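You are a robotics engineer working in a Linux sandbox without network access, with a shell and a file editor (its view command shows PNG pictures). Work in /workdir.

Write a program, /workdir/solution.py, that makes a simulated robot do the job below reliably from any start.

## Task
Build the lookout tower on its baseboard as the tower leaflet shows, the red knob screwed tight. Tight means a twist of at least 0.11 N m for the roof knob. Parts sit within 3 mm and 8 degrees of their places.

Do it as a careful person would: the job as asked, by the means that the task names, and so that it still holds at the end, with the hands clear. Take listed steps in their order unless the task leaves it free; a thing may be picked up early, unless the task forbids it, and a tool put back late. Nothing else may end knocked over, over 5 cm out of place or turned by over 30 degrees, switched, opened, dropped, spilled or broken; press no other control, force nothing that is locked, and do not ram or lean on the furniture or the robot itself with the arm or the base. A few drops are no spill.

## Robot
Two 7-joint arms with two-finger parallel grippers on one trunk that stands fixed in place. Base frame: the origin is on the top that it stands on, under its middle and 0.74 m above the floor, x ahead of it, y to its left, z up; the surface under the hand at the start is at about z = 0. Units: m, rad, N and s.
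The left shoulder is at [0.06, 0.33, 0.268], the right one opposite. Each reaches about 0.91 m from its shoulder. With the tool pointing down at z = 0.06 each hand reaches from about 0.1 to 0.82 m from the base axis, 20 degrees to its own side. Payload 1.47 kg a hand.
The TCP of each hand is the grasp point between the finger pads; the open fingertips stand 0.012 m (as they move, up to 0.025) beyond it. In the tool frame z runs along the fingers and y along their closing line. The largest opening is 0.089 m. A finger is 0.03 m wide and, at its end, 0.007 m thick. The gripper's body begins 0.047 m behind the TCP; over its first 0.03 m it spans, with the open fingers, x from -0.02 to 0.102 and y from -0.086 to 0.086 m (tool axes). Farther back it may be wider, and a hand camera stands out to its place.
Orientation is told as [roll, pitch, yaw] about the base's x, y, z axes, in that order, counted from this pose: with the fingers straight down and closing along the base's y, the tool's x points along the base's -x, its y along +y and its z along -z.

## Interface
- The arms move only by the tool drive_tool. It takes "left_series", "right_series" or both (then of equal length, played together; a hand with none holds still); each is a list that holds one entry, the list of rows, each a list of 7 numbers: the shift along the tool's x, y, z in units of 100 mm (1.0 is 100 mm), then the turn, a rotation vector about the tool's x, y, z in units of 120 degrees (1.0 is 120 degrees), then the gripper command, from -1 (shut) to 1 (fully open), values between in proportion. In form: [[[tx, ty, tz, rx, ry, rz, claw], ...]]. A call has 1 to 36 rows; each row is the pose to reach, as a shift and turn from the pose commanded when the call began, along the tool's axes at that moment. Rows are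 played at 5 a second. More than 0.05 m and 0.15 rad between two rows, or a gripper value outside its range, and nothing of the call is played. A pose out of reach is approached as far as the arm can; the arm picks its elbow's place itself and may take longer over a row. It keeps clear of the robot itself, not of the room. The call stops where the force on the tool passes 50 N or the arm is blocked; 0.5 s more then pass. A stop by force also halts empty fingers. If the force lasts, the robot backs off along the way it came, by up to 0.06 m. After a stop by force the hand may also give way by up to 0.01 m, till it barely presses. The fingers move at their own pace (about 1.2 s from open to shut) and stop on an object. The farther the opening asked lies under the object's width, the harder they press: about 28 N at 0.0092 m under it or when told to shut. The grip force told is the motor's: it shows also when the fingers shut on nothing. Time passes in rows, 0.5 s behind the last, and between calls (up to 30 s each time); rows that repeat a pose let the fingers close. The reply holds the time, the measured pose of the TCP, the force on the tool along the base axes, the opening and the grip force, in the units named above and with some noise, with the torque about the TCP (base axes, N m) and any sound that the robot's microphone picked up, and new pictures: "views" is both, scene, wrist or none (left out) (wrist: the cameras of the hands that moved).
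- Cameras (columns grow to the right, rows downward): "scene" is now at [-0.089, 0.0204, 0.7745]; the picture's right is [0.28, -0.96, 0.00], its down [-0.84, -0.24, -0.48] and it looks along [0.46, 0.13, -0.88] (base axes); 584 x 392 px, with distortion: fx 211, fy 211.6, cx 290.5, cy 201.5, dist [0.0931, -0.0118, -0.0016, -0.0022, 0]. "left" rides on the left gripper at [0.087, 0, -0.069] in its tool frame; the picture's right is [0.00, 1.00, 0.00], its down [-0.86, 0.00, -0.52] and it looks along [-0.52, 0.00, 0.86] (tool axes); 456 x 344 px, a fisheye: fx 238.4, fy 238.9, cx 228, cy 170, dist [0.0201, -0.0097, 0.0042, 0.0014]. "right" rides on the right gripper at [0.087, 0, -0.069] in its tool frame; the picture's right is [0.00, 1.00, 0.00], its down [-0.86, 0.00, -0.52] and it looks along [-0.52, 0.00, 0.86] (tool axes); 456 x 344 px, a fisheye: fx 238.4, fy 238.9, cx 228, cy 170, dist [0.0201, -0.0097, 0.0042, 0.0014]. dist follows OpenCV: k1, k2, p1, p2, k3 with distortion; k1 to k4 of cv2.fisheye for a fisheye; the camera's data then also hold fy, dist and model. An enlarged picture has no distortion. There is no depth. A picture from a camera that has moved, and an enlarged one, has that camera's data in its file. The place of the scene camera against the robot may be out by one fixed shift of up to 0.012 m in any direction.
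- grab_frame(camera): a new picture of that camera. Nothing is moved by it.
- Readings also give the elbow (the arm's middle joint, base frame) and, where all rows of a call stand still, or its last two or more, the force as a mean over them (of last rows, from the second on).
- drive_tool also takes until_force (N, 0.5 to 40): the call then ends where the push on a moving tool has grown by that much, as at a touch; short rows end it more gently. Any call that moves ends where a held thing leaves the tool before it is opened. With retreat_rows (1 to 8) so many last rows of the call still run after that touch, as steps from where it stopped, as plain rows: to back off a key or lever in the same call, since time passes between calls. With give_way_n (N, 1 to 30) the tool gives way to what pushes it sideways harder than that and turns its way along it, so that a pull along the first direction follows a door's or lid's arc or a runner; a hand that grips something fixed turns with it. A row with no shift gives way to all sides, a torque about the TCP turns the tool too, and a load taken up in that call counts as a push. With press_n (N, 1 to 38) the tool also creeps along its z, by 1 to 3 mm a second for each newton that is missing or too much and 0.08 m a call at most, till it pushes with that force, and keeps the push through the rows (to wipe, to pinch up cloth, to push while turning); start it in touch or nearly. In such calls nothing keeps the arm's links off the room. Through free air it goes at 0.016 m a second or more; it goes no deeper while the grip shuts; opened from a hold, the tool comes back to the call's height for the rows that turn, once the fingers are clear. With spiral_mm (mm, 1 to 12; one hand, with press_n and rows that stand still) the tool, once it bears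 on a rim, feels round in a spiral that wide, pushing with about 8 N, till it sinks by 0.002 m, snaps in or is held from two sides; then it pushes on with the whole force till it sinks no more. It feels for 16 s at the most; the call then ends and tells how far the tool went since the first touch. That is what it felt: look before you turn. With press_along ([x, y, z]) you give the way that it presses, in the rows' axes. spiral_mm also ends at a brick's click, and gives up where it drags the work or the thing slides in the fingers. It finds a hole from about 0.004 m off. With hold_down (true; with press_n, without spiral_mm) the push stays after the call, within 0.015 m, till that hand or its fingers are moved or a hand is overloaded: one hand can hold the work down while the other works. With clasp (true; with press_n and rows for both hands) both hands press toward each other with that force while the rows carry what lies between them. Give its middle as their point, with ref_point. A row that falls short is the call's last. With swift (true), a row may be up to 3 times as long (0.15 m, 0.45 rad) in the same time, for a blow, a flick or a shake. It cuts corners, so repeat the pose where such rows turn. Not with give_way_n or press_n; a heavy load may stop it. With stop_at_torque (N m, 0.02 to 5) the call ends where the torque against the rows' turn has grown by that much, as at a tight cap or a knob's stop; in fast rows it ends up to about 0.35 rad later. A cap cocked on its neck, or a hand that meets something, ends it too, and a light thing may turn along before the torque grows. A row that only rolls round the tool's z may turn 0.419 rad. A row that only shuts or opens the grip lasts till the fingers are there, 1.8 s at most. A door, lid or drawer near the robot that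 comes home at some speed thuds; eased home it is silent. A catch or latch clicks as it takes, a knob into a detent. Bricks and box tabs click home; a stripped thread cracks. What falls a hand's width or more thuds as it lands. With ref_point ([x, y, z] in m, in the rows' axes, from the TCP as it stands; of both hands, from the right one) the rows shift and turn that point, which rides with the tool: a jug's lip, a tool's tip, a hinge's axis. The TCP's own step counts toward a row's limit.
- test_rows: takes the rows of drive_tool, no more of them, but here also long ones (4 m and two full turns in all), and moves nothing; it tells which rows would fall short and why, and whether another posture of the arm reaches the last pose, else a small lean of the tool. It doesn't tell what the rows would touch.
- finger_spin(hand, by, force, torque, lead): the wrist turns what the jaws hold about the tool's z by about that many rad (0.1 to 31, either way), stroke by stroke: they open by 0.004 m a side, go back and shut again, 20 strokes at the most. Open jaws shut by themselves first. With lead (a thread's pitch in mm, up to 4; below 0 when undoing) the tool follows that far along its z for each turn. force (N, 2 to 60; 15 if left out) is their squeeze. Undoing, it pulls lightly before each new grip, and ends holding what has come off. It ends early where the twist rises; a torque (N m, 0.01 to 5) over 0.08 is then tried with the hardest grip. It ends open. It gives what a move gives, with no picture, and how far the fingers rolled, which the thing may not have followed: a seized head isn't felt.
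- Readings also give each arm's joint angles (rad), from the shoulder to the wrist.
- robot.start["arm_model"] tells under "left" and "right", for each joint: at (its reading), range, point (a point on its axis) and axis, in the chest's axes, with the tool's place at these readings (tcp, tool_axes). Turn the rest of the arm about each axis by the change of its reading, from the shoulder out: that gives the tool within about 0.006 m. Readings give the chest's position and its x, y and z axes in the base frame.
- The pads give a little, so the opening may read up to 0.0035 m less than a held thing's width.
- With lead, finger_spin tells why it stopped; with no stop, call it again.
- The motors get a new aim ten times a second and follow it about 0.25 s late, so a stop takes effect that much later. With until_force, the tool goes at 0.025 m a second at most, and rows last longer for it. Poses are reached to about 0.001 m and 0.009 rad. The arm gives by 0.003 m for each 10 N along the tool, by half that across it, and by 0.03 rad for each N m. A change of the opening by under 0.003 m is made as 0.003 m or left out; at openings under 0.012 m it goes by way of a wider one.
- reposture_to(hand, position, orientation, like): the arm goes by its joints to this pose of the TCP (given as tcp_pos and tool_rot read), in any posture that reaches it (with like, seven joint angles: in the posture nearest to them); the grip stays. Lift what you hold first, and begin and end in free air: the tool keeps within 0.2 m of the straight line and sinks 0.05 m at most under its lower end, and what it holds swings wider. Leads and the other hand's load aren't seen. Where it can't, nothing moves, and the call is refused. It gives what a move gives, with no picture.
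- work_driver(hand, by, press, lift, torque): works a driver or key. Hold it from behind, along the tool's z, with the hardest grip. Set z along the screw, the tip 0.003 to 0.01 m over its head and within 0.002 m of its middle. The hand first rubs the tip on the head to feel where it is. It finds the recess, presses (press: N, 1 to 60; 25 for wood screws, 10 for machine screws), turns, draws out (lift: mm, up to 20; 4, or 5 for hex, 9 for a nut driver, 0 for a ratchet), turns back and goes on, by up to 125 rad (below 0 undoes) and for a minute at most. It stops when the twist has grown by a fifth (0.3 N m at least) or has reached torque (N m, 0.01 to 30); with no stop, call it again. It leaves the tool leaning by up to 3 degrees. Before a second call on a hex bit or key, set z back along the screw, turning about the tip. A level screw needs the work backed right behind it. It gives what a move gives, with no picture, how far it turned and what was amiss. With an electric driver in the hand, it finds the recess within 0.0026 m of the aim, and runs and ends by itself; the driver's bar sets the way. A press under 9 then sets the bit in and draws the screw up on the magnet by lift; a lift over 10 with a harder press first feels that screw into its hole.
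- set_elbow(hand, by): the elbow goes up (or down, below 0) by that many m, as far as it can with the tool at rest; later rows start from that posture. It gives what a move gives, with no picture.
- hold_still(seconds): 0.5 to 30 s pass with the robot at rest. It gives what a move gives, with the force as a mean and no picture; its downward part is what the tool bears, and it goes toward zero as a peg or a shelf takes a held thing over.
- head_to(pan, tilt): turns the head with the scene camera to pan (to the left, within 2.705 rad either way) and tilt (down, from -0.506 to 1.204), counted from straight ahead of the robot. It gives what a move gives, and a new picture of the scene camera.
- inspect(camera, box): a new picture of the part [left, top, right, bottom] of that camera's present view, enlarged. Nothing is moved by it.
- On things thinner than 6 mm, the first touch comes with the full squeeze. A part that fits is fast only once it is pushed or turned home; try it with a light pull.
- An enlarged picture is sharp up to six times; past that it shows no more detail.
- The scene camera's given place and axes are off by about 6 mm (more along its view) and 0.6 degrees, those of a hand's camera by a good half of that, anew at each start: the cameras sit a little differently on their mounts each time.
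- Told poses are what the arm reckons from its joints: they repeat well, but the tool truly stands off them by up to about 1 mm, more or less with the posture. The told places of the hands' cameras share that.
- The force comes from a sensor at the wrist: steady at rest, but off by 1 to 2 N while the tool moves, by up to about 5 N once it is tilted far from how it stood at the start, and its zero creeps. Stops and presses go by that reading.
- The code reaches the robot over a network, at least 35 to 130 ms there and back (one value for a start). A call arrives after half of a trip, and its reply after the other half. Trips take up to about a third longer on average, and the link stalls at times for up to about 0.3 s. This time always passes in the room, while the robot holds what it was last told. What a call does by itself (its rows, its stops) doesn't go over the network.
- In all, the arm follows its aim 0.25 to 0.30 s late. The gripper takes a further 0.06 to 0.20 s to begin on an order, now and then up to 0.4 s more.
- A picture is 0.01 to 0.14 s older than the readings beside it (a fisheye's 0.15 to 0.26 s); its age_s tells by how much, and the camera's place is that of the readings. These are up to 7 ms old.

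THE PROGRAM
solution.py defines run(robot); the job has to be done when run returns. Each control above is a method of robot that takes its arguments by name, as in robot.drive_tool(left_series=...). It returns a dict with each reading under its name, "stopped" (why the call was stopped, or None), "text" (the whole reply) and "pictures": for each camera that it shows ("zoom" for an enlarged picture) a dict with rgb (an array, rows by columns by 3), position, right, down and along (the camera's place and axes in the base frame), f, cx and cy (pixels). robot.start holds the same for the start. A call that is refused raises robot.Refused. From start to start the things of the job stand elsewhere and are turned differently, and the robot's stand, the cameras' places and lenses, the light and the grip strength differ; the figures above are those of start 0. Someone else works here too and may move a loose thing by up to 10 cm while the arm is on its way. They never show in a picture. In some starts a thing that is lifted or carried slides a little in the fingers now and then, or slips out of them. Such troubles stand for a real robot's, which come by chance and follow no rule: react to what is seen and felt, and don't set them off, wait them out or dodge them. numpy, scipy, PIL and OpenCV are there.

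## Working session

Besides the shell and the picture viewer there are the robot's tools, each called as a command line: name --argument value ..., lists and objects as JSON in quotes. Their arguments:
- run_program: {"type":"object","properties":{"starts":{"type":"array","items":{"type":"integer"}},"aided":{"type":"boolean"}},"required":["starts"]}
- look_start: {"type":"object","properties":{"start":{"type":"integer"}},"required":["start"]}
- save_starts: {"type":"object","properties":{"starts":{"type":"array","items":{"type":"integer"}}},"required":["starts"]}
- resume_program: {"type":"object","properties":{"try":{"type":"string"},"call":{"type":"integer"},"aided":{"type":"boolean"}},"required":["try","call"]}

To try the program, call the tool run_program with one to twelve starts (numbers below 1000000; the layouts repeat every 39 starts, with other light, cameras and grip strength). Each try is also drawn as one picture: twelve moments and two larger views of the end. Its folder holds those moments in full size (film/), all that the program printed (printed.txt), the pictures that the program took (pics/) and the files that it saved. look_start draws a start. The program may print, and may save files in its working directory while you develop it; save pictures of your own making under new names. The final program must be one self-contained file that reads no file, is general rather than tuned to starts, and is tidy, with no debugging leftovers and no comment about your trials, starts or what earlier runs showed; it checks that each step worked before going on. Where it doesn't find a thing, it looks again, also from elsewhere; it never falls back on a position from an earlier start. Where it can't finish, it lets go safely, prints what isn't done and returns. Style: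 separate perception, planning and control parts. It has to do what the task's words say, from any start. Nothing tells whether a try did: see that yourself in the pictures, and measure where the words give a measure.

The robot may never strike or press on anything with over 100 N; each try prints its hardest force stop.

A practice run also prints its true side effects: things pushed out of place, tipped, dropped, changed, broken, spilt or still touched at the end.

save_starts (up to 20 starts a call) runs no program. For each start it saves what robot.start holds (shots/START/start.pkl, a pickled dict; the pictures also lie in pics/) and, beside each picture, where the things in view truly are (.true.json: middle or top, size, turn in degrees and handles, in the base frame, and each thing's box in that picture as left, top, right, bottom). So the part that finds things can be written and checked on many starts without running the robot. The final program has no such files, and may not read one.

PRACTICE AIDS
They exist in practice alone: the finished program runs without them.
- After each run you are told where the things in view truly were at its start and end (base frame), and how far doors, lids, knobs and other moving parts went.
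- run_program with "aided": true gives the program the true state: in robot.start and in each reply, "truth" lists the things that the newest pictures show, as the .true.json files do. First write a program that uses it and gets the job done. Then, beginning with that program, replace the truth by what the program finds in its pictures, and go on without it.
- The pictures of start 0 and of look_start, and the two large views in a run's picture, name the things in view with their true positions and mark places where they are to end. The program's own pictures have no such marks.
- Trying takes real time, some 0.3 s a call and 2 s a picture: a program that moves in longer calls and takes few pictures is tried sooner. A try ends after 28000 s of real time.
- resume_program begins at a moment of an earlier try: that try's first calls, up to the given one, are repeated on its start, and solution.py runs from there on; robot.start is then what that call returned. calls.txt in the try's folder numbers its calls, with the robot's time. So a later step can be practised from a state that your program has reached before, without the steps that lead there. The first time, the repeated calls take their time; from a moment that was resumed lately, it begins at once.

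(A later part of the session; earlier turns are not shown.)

run_program --starts '[102,103,104,105,106,107,108,109,110,111,112,113]'

```text
start 102: the program ran to its end; ended at 1341 s after 620 calls; force stops 0; side effects: none; picture: runs/037_start102/film.png
truly, at the start (base frame, m): tower baseboard middle [0.293, 0.047, 0.018], turned 126.0 degrees; tower leg middle [0.201, 0.474, 0.067], turned -75.0 degrees; tower leg middle [0.217, 0.414, 0.067], turned -75.0 degrees; tower leg middle [0.233, 0.355, 0.067], turned -75.0 degrees; tower leg middle [0.25, 0.295, 0.067], turned -75.0 degrees; brace frame middle [0.347, 0.47, 0.022], turned -75.0 degrees; tower platform middle [0.205, -0.161, 0.061], turned 88.0 degrees; lookout room middle [0.255, -0.362, 0.031], turned -165.0 degrees; tower roof middle [0.364, -0.155, 0.027], turned 18.0 degrees; toy ladder middle [0.33, 0.343, 0.077], turned -173.0 degrees; roof knob middle [0.333, -0.306, 0.021], turned 128.0 degrees; tower leaflet middle [0.578, -0.18, 0.133], turned -95.0 degrees; lookout board middle [0.284, -0.256, 0.005], turned -97.0 degrees; steamer leaflet middle [0.604, 0.285, 0.133], turned -90.0 degrees; trestle board middle [0.312, 0.408, 0.009], turned -75.0 degrees
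truly, at the end (base frame, m): tower baseboard middle [0.292, 0.047, 0.018], turned 126.0 degrees; tower leg middle [0.272, -0.012, 0.079], turned 75.0 degrees; tower leg middle [0.288, 0.089, 0.079], turned 131.0 degrees; tower leg middle [0.23, 0.046, 0.079], turned -146.0 degrees; tower leg middle [0.33, 0.031, 0.079], turned -117.0 degrees; brace frame middle [0.28, 0.038, 0.074], turned 36.0 degrees; tower platform middle [0.28, 0.039, 0.178], turned -54.0 degrees; lookout room middle [0.28, 0.038, 0.16], turned 126.0 degrees; tower roof middle [0.28, 0.038, 0.2], turned -54.0 degrees; toy ladder middle [0.335, 0.078, 0.089], turned -54.0 degrees; roof knob middle [0.28, 0.039, 0.234], turned 104.0 degrees; long notched log middle [0.372, -0.649, 0.145], turned -91.0 degrees; short rough log middle [0.172, -0.65, 0.137], turned -92.0 degrees; long rough log middle [0.218, -0.67, 0.137], turned -91.0 degrees; shortest rough log middle [0.125, -0.64, 0.137], turned -90.0 degrees; long notched log middle [0.407, -0.65, 0.145], turned -91.0 degrees
truly, parts that move: mitre lock knob turns from 0 (shut) to 120 (open) degrees: -0 at the start, -0 to -0 on the way, -0 at the end
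leg 1: something has been moved
leg 4: the leg slipped out of the fingers
lookout room: the lookout room slipped out of the fingers
The knob took a twist of 0.18 N m.
The tower is built.

start 103: the program ran to its end; ended at 1412 s after 638 calls; force stops 0; side effects: none; picture: runs/037_start103/film.png
truly, at the start (base frame, m): tower baseboard middle [0.255, 0.227, 0.018], turned 4.0 degrees; tower leg middle [0.175, 0.585, 0.067], turned -76.0 degrees; tower leg middle [0.19, 0.524, 0.067], turned -76.0 degrees; tower leg middle [0.204, 0.464, 0.067], turned -76.0 degrees; tower leg middle [0.219, 0.404, 0.067], turned -76.0 degrees; brace frame middle [0.321, 0.576, 0.022], turned -76.0 degrees; tower platform middle [0.275, -0.031, 0.061], turned -91.0 degrees; lookout room middle [0.232, -0.243, 0.031], turned 13.0 degrees; tower roof middle [0.393, -0.12, 0.027], turned -108.0 degrees; toy ladder middle [0.363, 0.311, 0.007], turned -165.0 degrees; roof knob middle [0.418, -0.292, 0.015], turned -29.0 degrees; tower leaflet middle [0.6, -0.076, 0.133], turned -90.0 degrees; trestle board middle [0.285, 0.515, 0.009], turned -76.0 degrees; lookout board middle [0.304, -0.15, 0.005], turned -108.0 degrees
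truly, at the end (base frame, m): tower baseboard middle [0.255, 0.227, 0.018], turned 4.0 degrees; tower leg middle [0.221, 0.203, 0.079], turned -130.0 degrees; tower leg middle [0.292, 0.209, 0.079], turned -129.0 degrees; tower leg middle [0.287, 0.28, 0.079], turned -148.0 degrees; tower leg middle [0.215, 0.275, 0.079], turned -77.0 degrees; brace frame middle [0.254, 0.242, 0.074], turned -86.0 degrees; tower platform middle [0.254, 0.242, 0.178], turned -86.0 degrees; lookout room middle [0.254, 0.242, 0.16], turned -86.0 degrees; tower roof middle [0.254, 0.241, 0.2], turned -86.0 degrees; toy ladder middle [0.259, 0.174, 0.089], turned 4.0 degrees; roof knob middle [0.254, 0.242, 0.234], turned -40.0 degrees; long rough log middle [0.218, -0.57, 0.137], turned -91.0 degrees; long notched log middle [0.372, -0.549, 0.145], turned -91.0 degrees; short rough log middle [0.172, -0.55, 0.137], turned -92.0 degrees; longest rough log middle [0.305, -0.6, 0.137], turned -89.0 degrees; long notched log middle [0.407, -0.55, 0.145], turned -91.0 degrees
truly, parts that move: mitre lock knob turns from 0 (shut) to 120 (open) degrees: -0 at the start, -0 to -0 on the way, -0 at the end; mitre gauge head turns from 0 (shut) to 60 (open) degrees: -0 at the start, -0 to -0 on the way, -0 at the end
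The knob took a twist of 0.16 N m.
ladder: the ladder slipped out of the fingers
ladder: the ladder slipped out of the fingers
ladder: the ladder slipped out of the fingers
The tower is built.

start 104: the program ran to its end; ended at 1038 s after 471 calls; force stops 0; side effects: none; picture: runs/037_start104/film.png
truly, at the start (base frame, m): tower baseboard middle [0.346, 0.07, 0.018], turned 7.0 degrees; tower leg middle [0.191, 0.559, 0.067], turned -93.0 degrees; tower leg middle [0.187, 0.498, 0.067], turned -93.0 degrees; tower leg middle [0.184, 0.436, 0.067], turned -93.0 degrees; tower leg middle [0.18, 0.374, 0.067], turned -93.0 degrees; brace frame middle [0.328, 0.508, 0.022], turned -93.0 degrees; tower platform middle [0.39, -0.161, 0.061], turned -8.0 degrees; lookout room middle [0.357, -0.317, 0.031], turned 54.0 degrees; tower roof middle [0.2, -0.345, 0.027], turned -102.0 degrees; toy ladder middle [0.41, 0.383, 0.077], turned 12.0 degrees; roof knob middle [0.448, -0.339, 0.021], turned 60.0 degrees; tower leaflet middle [0.601, -0.206, 0.133], turned -89.0 degrees; lookout board middle [0.341, -0.249, 0.005], turned -89.0 degrees; steamer leaflet middle [0.604, 0.335, 0.133], turned -90.0 degrees
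truly, at the end (base frame, m): tower baseboard middle [0.346, 0.07, 0.018], turned 7.0 degrees; tower leg middle [0.313, 0.045, 0.079], turned 65.0 degrees; tower leg middle [0.385, 0.054, 0.079], turned -81.0 degrees; tower leg middle [0.375, 0.125, 0.079], turned -26.0 degrees; tower leg middle [0.304, 0.116, 0.079], turned 165.0 degrees; brace frame middle [0.344, 0.085, 0.074], turned 7.0 degrees; tower platform middle [0.344, 0.085, 0.178], turned -83.0 degrees; lookout room middle [0.344, 0.086, 0.16], turned 7.0 degrees; tower roof middle [0.344, 0.086, 0.2], turned 96.0 degrees; toy ladder middle [0.353, 0.018, 0.089], turned 7.0 degrees; roof knob middle [0.344, 0.085, 0.234], turned 34.0 degrees; long rough log middle [0.218, -0.62, 0.137], turned -91.0 degrees; long notched log middle [0.372, -0.599, 0.145], turned -91.0 degrees; short rough log middle [0.172, -0.6, 0.137], turned -92.0 degrees; longest rough log middle [0.305, -0.65, 0.137], turned -89.0 degrees; long notched log middle [0.407, -0.6, 0.145], turned -91.0 degrees
truly, parts that move: mitre gauge head turns from 0 (shut) to 60 (open) degrees: -0 at the start, -0 to -0 on the way, -0 at the end; mitre lock knob turns from 0 (shut) to 120 (open) degrees: -0 at the start, -0 to -0 on the way, -0 at the end
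The knob took a twist of 0.18 N m.
The tower is built.

start 105: the program ran to its end; ended at 1105 s after 512 calls; force stops 0; side effects: none; picture: runs/037_start105/film.png
truly, at the start (base frame, m): tower baseboard middle [0.252, 0.079, 0.018], turned 95.0 degrees; tower leg middle [0.212, 0.439, 0.067], turned -98.0 degrees; tower leg middle [0.203, 0.378, 0.067], turned -98.0 degrees; tower leg middle [0.195, 0.317, 0.067], turned -98.0 degrees; tower leg middle [0.186, 0.255, 0.067], turned -98.0 degrees; brace frame middle [0.344, 0.378, 0.022], turned -98.0 degrees; tower platform middle [0.25, -0.185, 0.061], turned 80.0 degrees; lookout room middle [0.356, -0.343, 0.031], turned -34.0 degrees; tower roof middle [0.238, -0.387, 0.027], turned 48.0 degrees; toy ladder middle [0.313, 0.461, 0.077], turned -21.0 degrees; roof knob middle [0.444, -0.131, 0.012], turned 37.0 degrees; tower leaflet middle [0.581, -0.196, 0.133], turned -86.0 degrees; steamer leaflet middle [0.604, 0.285, 0.133], turned -90.0 degrees; lookout board middle [0.301, -0.272, 0.005], turned -95.0 degrees; trestle board middle [0.288, 0.335, 0.009], turned -98.0 degrees
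truly, at the end (base frame, m): tower baseboard middle [0.252, 0.079, 0.018], turned 95.0 degrees; tower leg middle [0.276, 0.045, 0.079], turned 129.0 degrees; tower leg middle [0.27, 0.116, 0.079], turned 159.0 degrees; tower leg middle [0.205, 0.038, 0.079], turned -99.0 degrees; tower leg middle [0.198, 0.11, 0.079], turned -164.0 degrees; brace frame middle [0.237, 0.078, 0.074], turned -175.0 degrees; tower platform middle [0.237, 0.077, 0.178], turned -86.0 degrees; lookout room middle [0.237, 0.077, 0.16], turned -86.0 degrees; tower roof middle [0.237, 0.078, 0.2], turned 5.0 degrees; toy ladder middle [0.305, 0.084, 0.089], turned -85.0 degrees; roof knob middle [0.237, 0.077, 0.234], turned 19.0 degrees; long notched log middle [0.372, -0.649, 0.145], turned -91.0 degrees; short rough log middle [0.172, -0.65, 0.137], turned -92.0 degrees; long rough log middle [0.218, -0.67, 0.137], turned -91.0 degrees; shortest rough log middle [0.125, -0.64, 0.137], turned -90.0 degrees; long notched log middle [0.407, -0.65, 0.145], turned -91.0 degrees
lookout room: the lookout room slipped out of the fingers
The knob took a twist of 0.16 N m.
The tower is built.

start 106: the program ran to its end; ended at 1360 s after 662 calls; force stops 0; side effects: none; picture: runs/037_start106/film.png
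truly, at the start (base frame, m): tower baseboard middle [0.29, 0.122, 0.018], turned 143.0 degrees; tower leg middle [0.205, 0.503, 0.067], turned -91.0 degrees; tower leg middle [0.204, 0.441, 0.067], turned -91.0 degrees; tower leg middle [0.204, 0.379, 0.067], turned -91.0 degrees; tower leg middle [0.203, 0.317, 0.067], turned -91.0 degrees; brace frame middle [0.345, 0.458, 0.022], turned -91.0 degrees; tower platform middle [0.182, -0.096, 0.061], turned -127.0 degrees; lookout room middle [0.219, -0.242, 0.031], turned -86.0 degrees; tower roof middle [0.427, -0.185, 0.027], turned -32.0 degrees; toy ladder middle [0.367, 0.368, 0.077], turned -33.0 degrees; roof knob middle [0.347, -0.244, 0.021], turned -72.0 degrees; tower leaflet middle [0.604, -0.125, 0.133], turned -90.0 degrees; lookout board middle [0.33, -0.172, 0.005], turned -81.0 degrees; steamer leaflet middle [0.604, 0.335, 0.133], turned -90.0 degrees; trestle board middle [0.294, 0.409, 0.009], turned -91.0 degrees
truly, at the end (base frame, m): tower baseboard middle [0.29, 0.122, 0.018], turned 143.0 degrees; tower leg middle [0.331, 0.117, 0.079], turned 166.0 degrees; tower leg middle [0.274, 0.16, 0.079], turned -173.0 degrees; tower leg middle [0.231, 0.102, 0.079], turned -168.0 degrees; tower leg middle [0.288, 0.059, 0.079], turned 102.0 degrees; brace frame middle [0.281, 0.11, 0.074], turned -127.0 degrees; tower platform middle [0.281, 0.11, 0.178], turned 52.0 degrees; lookout room middle [0.281, 0.11, 0.16], turned 142.0 degrees; tower roof middle [0.281, 0.11, 0.2], turned -38.0 degrees; toy ladder middle [0.322, 0.164, 0.089], turned -37.0 degrees; roof knob middle [0.281, 0.11, 0.234], turned -87.0 degrees; long rough log middle [0.218, -0.62, 0.137], turned -91.0 degrees;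 long notched log middle [0.372, -0.599, 0.145], turned -91.0 degrees; short rough log middle [0.172, -0.6, 0.137], turned -92.0 degrees; longest rough log middle [0.305, -0.65, 0.137], turned -89.0 degrees; shortest rough log middle [0.125, -0.59, 0.137], turned -90.0 degrees
leg 4: the leg slipped out of the fingers
leg 4: the arm cannot get down there and up again
platform: the hand met something
platform: the hand met something
platform: the hand met something
roof: the roof slipped out of the fingers
The knob took a twist of 0.19 N m.
The tower is built.

start 107: the program ran to its end; ended at 1087 s after 495 calls; force stops 0; side effects: none; picture: runs/037_start107/film.png
truly, at the start (base frame, m): tower baseboard middle [0.324, 0.143, 0.018], turned -116.0 degrees; tower leg middle [0.236, 0.539, 0.067], turned -92.0 degrees; tower leg middle [0.233, 0.477, 0.067], turned -92.0 degrees; tower leg middle [0.231, 0.415, 0.067], turned -92.0 degrees; tower leg middle [0.228, 0.353, 0.067], turned -92.0 degrees; brace frame middle [0.374, 0.49, 0.022], turned -92.0 degrees; tower platform middle [0.321, -0.091, 0.061], turned 160.0 degrees; lookout room middle [0.173, -0.123, 0.03], turned -122.0 degrees; tower roof middle [0.331, -0.255, 0.027], turned 168.0 degrees; toy ladder middle [0.403, 0.358, 0.077], turned 147.0 degrees; roof knob middle [0.507, -0.304, 0.012], turned 178.0 degrees; tower leaflet middle [0.598, -0.064, 0.133], turned -90.0 degrees; lookout board middle [0.315, -0.181, 0.005], turned -95.0 degrees; steamer leaflet middle [0.604, 0.385, 0.133], turned -90.0 degrees; trestle board middle [0.322, 0.443, 0.009], turned -92.0 degrees
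truly, at the end (base frame, m): tower baseboard middle [0.323, 0.144, 0.018], turned -117.0 degrees; tower leg middle [0.32, 0.185, 0.079], turned 39.0 degrees; tower leg middle [0.288, 0.121, 0.079], turned 107.0 degrees; tower leg middle [0.352, 0.089, 0.079], turned 133.0 degrees; tower leg middle [0.384, 0.153, 0.079], turned 161.0 degrees; brace frame middle [0.336, 0.137, 0.074], turned -117.0 degrees; tower platform middle [0.336, 0.137, 0.178], turned 153.0 degrees; lookout room middle [0.336, 0.137, 0.16], turned 153.0 degrees; tower roof middle [0.336, 0.137, 0.2], turned -28.0 degrees; toy ladder middle [0.276, 0.168, 0.089], turned -117.0 degrees; roof knob middle [0.336, 0.137, 0.234], turned -90.0 degrees; long rough log middle [0.218, -0.57, 0.137], turned -91.0 degrees; long notched log middle [0.372, -0.549, 0.145], turned -91.0 degrees; short rough log middle [0.172, -0.55, 0.137], turned -92.0 degrees; longest rough log middle [0.305, -0.6, 0.137], turned -89.0 degrees; long notched log middle [0.407, -0.55, 0.145], turned -91.0 degrees
truly, parts that move: mitre gauge head turns from 0 (shut) to 60 (open) degrees: -0 at the start, -0 to -0 on the way, -0 at the end
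The knob took a twist of 0.16 N m.
The tower is built.

start 108: the program ran to its end; ended at 1070 s after 488 calls; force stops 0; side effects: none; picture: runs/037_start108/film.png
truly, at the start (base frame, m): tower baseboard middle [0.283, -0.067, 0.018], turned 159.0 degrees; tower leg middle [0.18, 0.279, 0.067], turned -94.0 degrees; tower leg middle [0.176, 0.217, 0.067], turned -94.0 degrees; brace frame middle [0.325, 0.35, 0.022], turned -94.0 degrees; tower platform middle [0.218, -0.307, 0.061], turned 25.0 degrees; lookout room middle [0.436, -0.443, 0.031], turned -148.0 degrees; tower roof middle [0.445, -0.288, 0.027], turned -91.0 degrees; toy ladder middle [0.221, 0.186, 0.077], turned -54.0 degrees; roof knob middle [0.219, -0.478, 0.021], turned 76.0 degrees; long rough log middle [0.218, -0.77, 0.137], turned -91.0 degrees; short rough log middle [0.172, -0.75, 0.137], turned -92.0 degrees; shortest rough log middle [0.125, -0.74, 0.137], turned -90.0 degrees; longest rough log middle [0.305, -0.8, 0.137], turned -89.0 degrees; long notched log middle [0.372, -0.749, 0.145], turned -91.0 degrees; long notched log middle [0.407, -0.75, 0.145], turned -91.0 degrees; log tray middle [0.425, -0.77, 0.148], turned -90.0 degrees
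truly, at the end (base frame, m): tower baseboard middle [0.283, -0.067, 0.018], turned 159.0 degrees; tower leg middle [0.324, -0.06, 0.079], turned -139.0 degrees; tower leg middle [0.257, -0.035, 0.079], turned -143.0 degrees; tower leg middle [0.232, -0.102, 0.079], turned -110.0 degrees; tower leg middle [0.299, -0.128, 0.079], turned 44.0 degrees; brace frame middle [0.278, -0.081, 0.074], turned 159.0 degrees; tower platform middle [0.278, -0.081, 0.178], turned 69.0 degrees; lookout room middle [0.278, -0.08, 0.16], turned -21.0 degrees; tower roof middle [0.278, -0.08, 0.2], turned -21.0 degrees; toy ladder middle [0.302, -0.018, 0.089], turned -21.0 degrees; roof knob middle [0.278, -0.081, 0.234], turned 163.0 degrees; long notched log middle [0.372, -0.749, 0.145], turned -91.0 degrees; short rough log middle [0.172, -0.75, 0.137], turned -92.0 degrees; long rough log middle [0.218, -0.77, 0.137], turned -91.0 degrees; shortest rough log middle [0.125, -0.74, 0.137], turned -90.0 degrees; mitre lock knob middle [0.017, -0.72, 0.187], turned to -0.0 degrees (shut 0.0, open 120.0)
truly, parts that move: mitre lock knob turns from 0 (shut) to 120 (open) degrees: -0 at the start, -0 to -0 on the way, -0 at the end; mitre gauge head turns from 0 (shut) to 60 (open) degrees: -0 at the start, -0 to -0 on the way, -0 at the end
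leg 4: something has been moved
The knob took a twist of 0.17 N m.
The tower is built.

start 109: the program ran to its end; ended at 1159 s after 516 calls; force stops 0; side effects: none; picture: runs/037_start109/film.png
truly, at the start (base frame, m): tower baseboard middle [0.328, -0.021, 0.018], turned -2.0 degrees; tower leg middle [0.251, 0.395, 0.067], turned -100.0 degrees; tower leg middle [0.24, 0.334, 0.067], turned -100.0 degrees; tower leg middle [0.23, 0.273, 0.067], turned -100.0 degrees; tower leg middle [0.219, 0.212, 0.067], turned -100.0 degrees; brace frame middle [0.381, 0.329, 0.022], turned -100.0 degrees; tower platform middle [0.24, -0.275, 0.061], turned -26.0 degrees; lookout room middle [0.31, -0.445, 0.031], turned -166.0 degrees; tower roof middle [0.42, -0.242, 0.027], turned -178.0 degrees; toy ladder middle [0.43, 0.19, 0.077], turned 79.0 degrees; roof knob middle [0.336, -0.37, 0.021], turned -130.0 degrees; steamer leaflet middle [0.604, 0.185, 0.133], turned -90.0 degrees; trestle board middle [0.324, 0.288, 0.009], turned -100.0 degrees; lookout board middle [0.318, -0.328, 0.005], turned -102.0 degrees; tower leaflet middle [0.604, -0.275, 0.133], turned -90.0 degrees
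truly, at the end (base frame, m): tower baseboard middle [0.328, -0.021, 0.018], turned -2.0 degrees; tower leg middle [0.291, -0.041, 0.079], turned 58.0 degrees; tower leg middle [0.365, 0.029, 0.079], turned -90.0 degrees; tower leg middle [0.294, 0.031, 0.079], turned -71.0 degrees; tower leg middle [0.363, -0.043, 0.079], turned -6.0 degrees; brace frame middle [0.328, -0.006, 0.074], turned -2.0 degrees; tower platform middle [0.328, -0.006, 0.178], turned -2.0 degrees; lookout room middle [0.328, -0.006, 0.16], turned 177.0 degrees; tower roof middle [0.328, -0.006, 0.2], turned 88.0 degrees; toy ladder middle [0.326, -0.074, 0.089], turned -2.0 degrees; roof knob middle [0.328, -0.006, 0.234], turned 171.0 degrees; long notched log middle [0.372, -0.749, 0.145], turned -91.0 degrees; short rough log middle [0.172, -0.75, 0.137], turned -92.0 degrees; long rough log middle [0.218, -0.77, 0.137], turned -91.0 degrees; shortest rough log middle [0.125, -0.74, 0.137], turned -90.0 degrees; mitre lock knob middle [0.017, -0.72, 0.187], turned to -0.0 degrees (shut 0.0, open 120.0)
truly, parts that move: mitre lock knob turns from 0 (shut) to 120 (open) degrees: -0 at the start, -0 to -0 on the way, -0 at the end
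The knob took a twist of 0.16 N m.
ladder: the ladder slipped out of the fingers
ladder: the ladder is not where it was
The tower is built.

start 110: the program ran to its end; ended at 1049 s after 466 calls; force stops 0; side effects: none; picture: runs/037_start110/film.png
truly, at the start (base frame, m): tower baseboard middle [0.313, 0.054, 0.018], turned -164.0 degrees; tower leg middle [0.178, 0.489, 0.067], turned -84.0 degrees; tower leg middle [0.185, 0.427, 0.067], turned -84.0 degrees; tower leg middle [0.191, 0.366, 0.067], turned -84.0 degrees; tower leg middle [0.197, 0.304, 0.067], turned -84.0 degrees; brace frame middle [0.322, 0.46, 0.022], turned -84.0 degrees; tower platform middle [0.264, -0.16, 0.061], turned 68.0 degrees; lookout room middle [0.312, -0.368, 0.031], turned -115.0 degrees; tower roof middle [0.196, -0.355, 0.026], turned -163.0 degrees; toy ladder middle [0.394, 0.338, 0.077], turned 42.0 degrees; roof knob middle [0.154, -0.295, 0.012], turned 118.0 degrees; steamer leaflet middle [0.604, 0.285, 0.133], turned -90.0 degrees; tower leaflet middle [0.604, -0.175, 0.133], turned -90.0 degrees; lookout board middle [0.344, -0.29, 0.005], turned -91.0 degrees; trestle board middle [0.277, 0.405, 0.009], turned -84.0 degrees
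truly, at the end (base frame, m): tower baseboard middle [0.313, 0.054, 0.018], turned -164.0 degrees; tower leg middle [0.341, 0.084, 0.079], turned -107.0 degrees; tower leg middle [0.272, 0.064, 0.079], turned -95.0 degrees; tower leg middle [0.362, 0.015, 0.079], turned -76.0 degrees; tower leg middle [0.293, -0.005, 0.079], turned -59.0 degrees; brace frame middle [0.317, 0.04, 0.074], turned -164.0 degrees; tower platform middle [0.317, 0.04, 0.178], turned 106.0 degrees; lookout room middle [0.317, 0.04, 0.16], turned 15.0 degrees; tower roof middle [0.317, 0.04, 0.2], turned 15.0 degrees; toy ladder middle [0.298, 0.105, 0.089], turned 16.0 degrees; roof knob middle [0.317, 0.04, 0.234], turned -156.0 degrees; long notched log middle [0.372, -0.649, 0.145], turned -91.0 degrees; short rough log middle [0.172, -0.65, 0.137], turned -92.0 degrees; long rough log middle [0.218, -0.67, 0.137], turned -91.0 degrees; shortest rough log middle [0.125, -0.64, 0.137], turned -90.0 degrees; long notched log middle [0.407, -0.65, 0.145], turned -91.0 degrees
truly, parts that move: mitre lock knob turns from 0 (shut) to 120 (open) degrees: -0 at the start, -0 to -0 on the way, -0 at the end; mitre gauge head turns from 0 (shut) to 60 (open) degrees: -0 at the start, -0 to -0 on the way, -0 at the end
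The knob took a twist of 0.17 N m.
The tower is built.

start 111: the program ran to its end; ended at 1057 s after 477 calls; force stops 0; side effects: none; picture: runs/037_start111/film.png
truly, at the start (base frame, m): tower baseboard middle [0.284, 0.167, 0.018], turned 49.0 degrees; tower leg middle [0.248, 0.566, 0.067], turned -92.0 degrees; tower leg middle [0.246, 0.504, 0.067], turned -92.0 degrees; tower leg middle [0.243, 0.442, 0.067], turned -92.0 degrees; tower leg middle [0.241, 0.38, 0.067], turned -92.0 degrees; brace frame middle [0.386, 0.517, 0.022], turned -92.0 degrees; tower platform middle [0.182, -0.126, 0.061], turned -37.0 degrees; lookout room middle [0.214, -0.269, 0.031], turned -100.0 degrees; tower roof middle [0.386, -0.147, 0.027], turned -102.0 degrees; toy ladder middle [0.11, 0.552, 0.007], turned 66.0 degrees; roof knob middle [0.395, -0.075, 0.021], turned -89.0 degrees; tower leaflet middle [0.58, -0.071, 0.133], turned -93.0 degrees; trestle board middle [0.335, 0.469, 0.009], turned -92.0 degrees; lookout board middle [0.298, -0.174, 0.005], turned -91.0 degrees
truly, at the end (base frame, m): tower baseboard middle [0.284, 0.168, 0.018], turned 49.0 degrees; tower leg middle [0.276, 0.127, 0.079], turned -156.0 degrees; tower leg middle [0.323, 0.181, 0.079], turned -105.0 degrees; tower leg middle [0.269, 0.228, 0.079], turned -151.0 degrees; tower leg middle [0.222, 0.174, 0.079], turned -156.0 degrees; brace frame middle [0.273, 0.177, 0.074], turned -131.0 degrees; tower platform middle [0.273, 0.178, 0.178], turned -131.0 degrees; lookout room middle [0.273, 0.178, 0.16], turned 139.0 degrees; tower roof middle [0.273, 0.178, 0.2], turned -41.0 degrees; toy ladder middle [0.323, 0.133, 0.089], turned -131.0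 degrees; roof knob middle [0.273, 0.178, 0.234], turned 133.0 degrees; long rough log middle [0.218, -0.57, 0.137], turned -91.0 degrees; long notched log middle [0.372, -0.549, 0.145], turned -91.0 degrees; short rough log middle [0.172, -0.55, 0.137], turned -92.0 degrees; longest rough log middle [0.305, -0.6, 0.137], turned -89.0 degrees; long notched log middle [0.407, -0.55, 0.145], turned -91.0 degrees
truly, parts that move: mitre gauge head turns from 0 (shut) to 60 (open) degrees: -0 at the start, -0 to -0 on the way, -0 at the end
The knob took a twist of 0.16 N m.
The tower is built.

start 112: the program ran to its end; ended at 1195 s after 554 calls; force stops 0; side effects: none; picture: runs/037_start112/film.png
truly, at the start (base frame, m): tower baseboard middle [0.25, 0.209, 0.018], turned 179.0 degrees; tower leg middle [0.18, 0.602, 0.067], turned -88.0 degrees; tower leg middle [0.182, 0.54, 0.067], turned -88.0 degrees; tower leg middle [0.184, 0.478, 0.067], turned -88.0 degrees; tower leg middle [0.186, 0.416, 0.067], turned -88.0 degrees; brace frame middle [0.321, 0.564, 0.022], turned -88.0 degrees; tower platform middle [0.186, -0.162, 0.061], turned -28.0 degrees; lookout room middle [0.366, -0.245, 0.031], turned -151.0 degrees; tower roof middle [0.393, -0.096, 0.027], turned 76.0 degrees; toy ladder middle [0.269, 0.472, 0.077], turned 81.0 degrees; roof knob middle [0.348, -0.362, 0.017], turned -124.0 degrees; tower leaflet middle [0.582, -0.102, 0.133], turned -92.0 degrees; trestle board middle [0.273, 0.512, 0.009], turned -88.0 degrees; lookout board middle [0.316, -0.205, 0.005], turned -88.0 degrees; steamer leaflet middle [0.604, 0.385, 0.133], turned -90.0 degrees
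truly, at the end (base frame, m): tower baseboard middle [0.251, 0.208, 0.018], turned 179.0 degrees; tower leg middle [0.287, 0.229, 0.079], turned -113.0 degrees; tower leg middle [0.215, 0.23, 0.079], turned 157.0 degrees; tower leg middle [0.214, 0.158, 0.079], turned 176.0 degrees; tower leg middle [0.286, 0.157, 0.079], turned -110.0 degrees; brace frame middle [0.25, 0.194, 0.074], turned 89.0 degrees; tower platform middle [0.251, 0.194, 0.178], turned -91.0 degrees; lookout room middle [0.251, 0.194, 0.16], turned -91.0 degrees; tower roof middle [0.251, 0.194, 0.2], turned 179.0 degrees; toy ladder middle [0.251, 0.261, 0.089], turned 179.0 degrees; roof knob middle [0.251, 0.194, 0.234], turned 8.0 degrees; long rough log middle [0.218, -0.57, 0.137], turned -91.0 degrees; long notched log middle [0.372, -0.549, 0.145], turned -91.0 degrees; short rough log middle [0.172, -0.55, 0.137], turned -92.0 degrees; longest rough log middle [0.305, -0.6, 0.137], turned -89.0 degrees; long notched log middle [0.407, -0.55, 0.145], turned -91.0 degrees
truly, parts that move: mitre lock knob turns from 0 (shut) to 120 (open) degrees: -0 at the start, -0 to -0 on the way, -0 at the end; mitre gauge head turns from 0 (shut) to 60 (open) degrees: -0 at the start, -0 to -0 on the way, -0 at the end
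brace frame: the brace frame slipped out of the fingers
roof: the roof slipped out of the fingers
knob: the knob is not where it was
The knob took a twist of 0.18 N m.
The tower is built.

start 113: the program ran to its end; ended at 1151 s after 533 calls; force stops 0; side effects: none; picture: runs/037_start113/film.png
truly, at the start (base frame, m): tower baseboard middle [0.281, 0.077, 0.018], turned -69.0 degrees; tower leg middle [0.227, 0.477, 0.067], turned -83.0 degrees; tower leg middle [0.235, 0.416, 0.067], turned -83.0 degrees; tower leg middle [0.243, 0.354, 0.067], turned -83.0 degrees; tower leg middle [0.251, 0.293, 0.067], turned -83.0 degrees; brace frame middle [0.371, 0.452, 0.022], turned -83.0 degrees; tower platform middle [0.182, -0.164, 0.061], turned -14.0 degrees; lookout room middle [0.289, -0.309, 0.031], turned -52.0 degrees; tower roof middle [0.185, -0.381, 0.026], turned 4.0 degrees; toy ladder middle [0.441, 0.289, 0.077], turned 14.0 degrees; roof knob middle [0.412, -0.251, 0.021], turned -13.0 degrees; steamer leaflet middle [0.604, 0.285, 0.133], turned -90.0 degrees; tower leaflet middle [0.59, -0.166, 0.133], turned -89.0 degrees; lookout board middle [0.309, -0.25, 0.005], turned -78.0 degrees; trestle board middle [0.328, 0.396, 0.009], turned -83.0 degrees
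truly, at the end (base frame, m): tower baseboard middle [0.282, 0.077, 0.018], turned -69.0 degrees; tower leg middle [0.249, 0.103, 0.079], turned 136.0 degrees; tower leg middle [0.342, 0.061, 0.079], turned -66.0 degrees; tower leg middle [0.316, 0.128, 0.079], turned -63.0 degrees; tower leg middle [0.275, 0.036, 0.079], turned -70.0 degrees; brace frame middle [0.296, 0.082, 0.074], turned -160.0 degrees; tower platform middle [0.296, 0.082, 0.178], turned -70.0 degrees; lookout room middle [0.296, 0.082, 0.16], turned -70.0 degrees; tower roof middle [0.296, 0.082, 0.2], turned 110.0 degrees; toy ladder middle [0.232, 0.058, 0.089], turned -69.0 degrees; roof knob middle [0.296, 0.082, 0.234], turned 70.0 degrees; long notched log middle [0.372, -0.649, 0.145], turned -91.0 degrees; short rough log middle [0.172, -0.65, 0.137], turned -92.0 degrees; long rough log middle [0.218, -0.67, 0.137], turned -91.0 degrees; shortest rough log middle [0.125, -0.64, 0.137], turned -90.0 degrees; long notched log middle [0.407, -0.65, 0.145], turned -91.0 degrees
truly, parts that move: mitre gauge head turns from 0 (shut) to 60 (open) degrees: -0 at the start, -0 to -0 on the way, -0 at the end
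brace frame: the brace frame slipped out of the fingers
roof: the roof slipped out of the fingers
The knob took a twist of 0.17 N m.
The tower is built.
```

```bash
cd /workdir && cp solution.py dev/solution_037.py && ls runs/037_start106 && cat runs/037_start106/printed.txt && grep -n -i "stop\|touch\|push" runs/037_start106/calls.txt | head -40; sed -n 1,5p runs/037_start106/calls.txt
```

```text
calls.txt
film
film.png
pics
printed.txt
solution.py
leg 4: the leg slipped out of the fingers
leg 4: the arm cannot get down there and up again
platform: the hand met something
platform: the hand met something
platform: the hand met something
roof: the roof slipped out of the fingers
The knob took a twist of 0.19 N m.
The tower is built.
1 3.3 s reposture_to
2 4.7 s reposture_to
3 5.8 s hold_still
4 5.8 s inspect
5 10.1 s reposture_to
```

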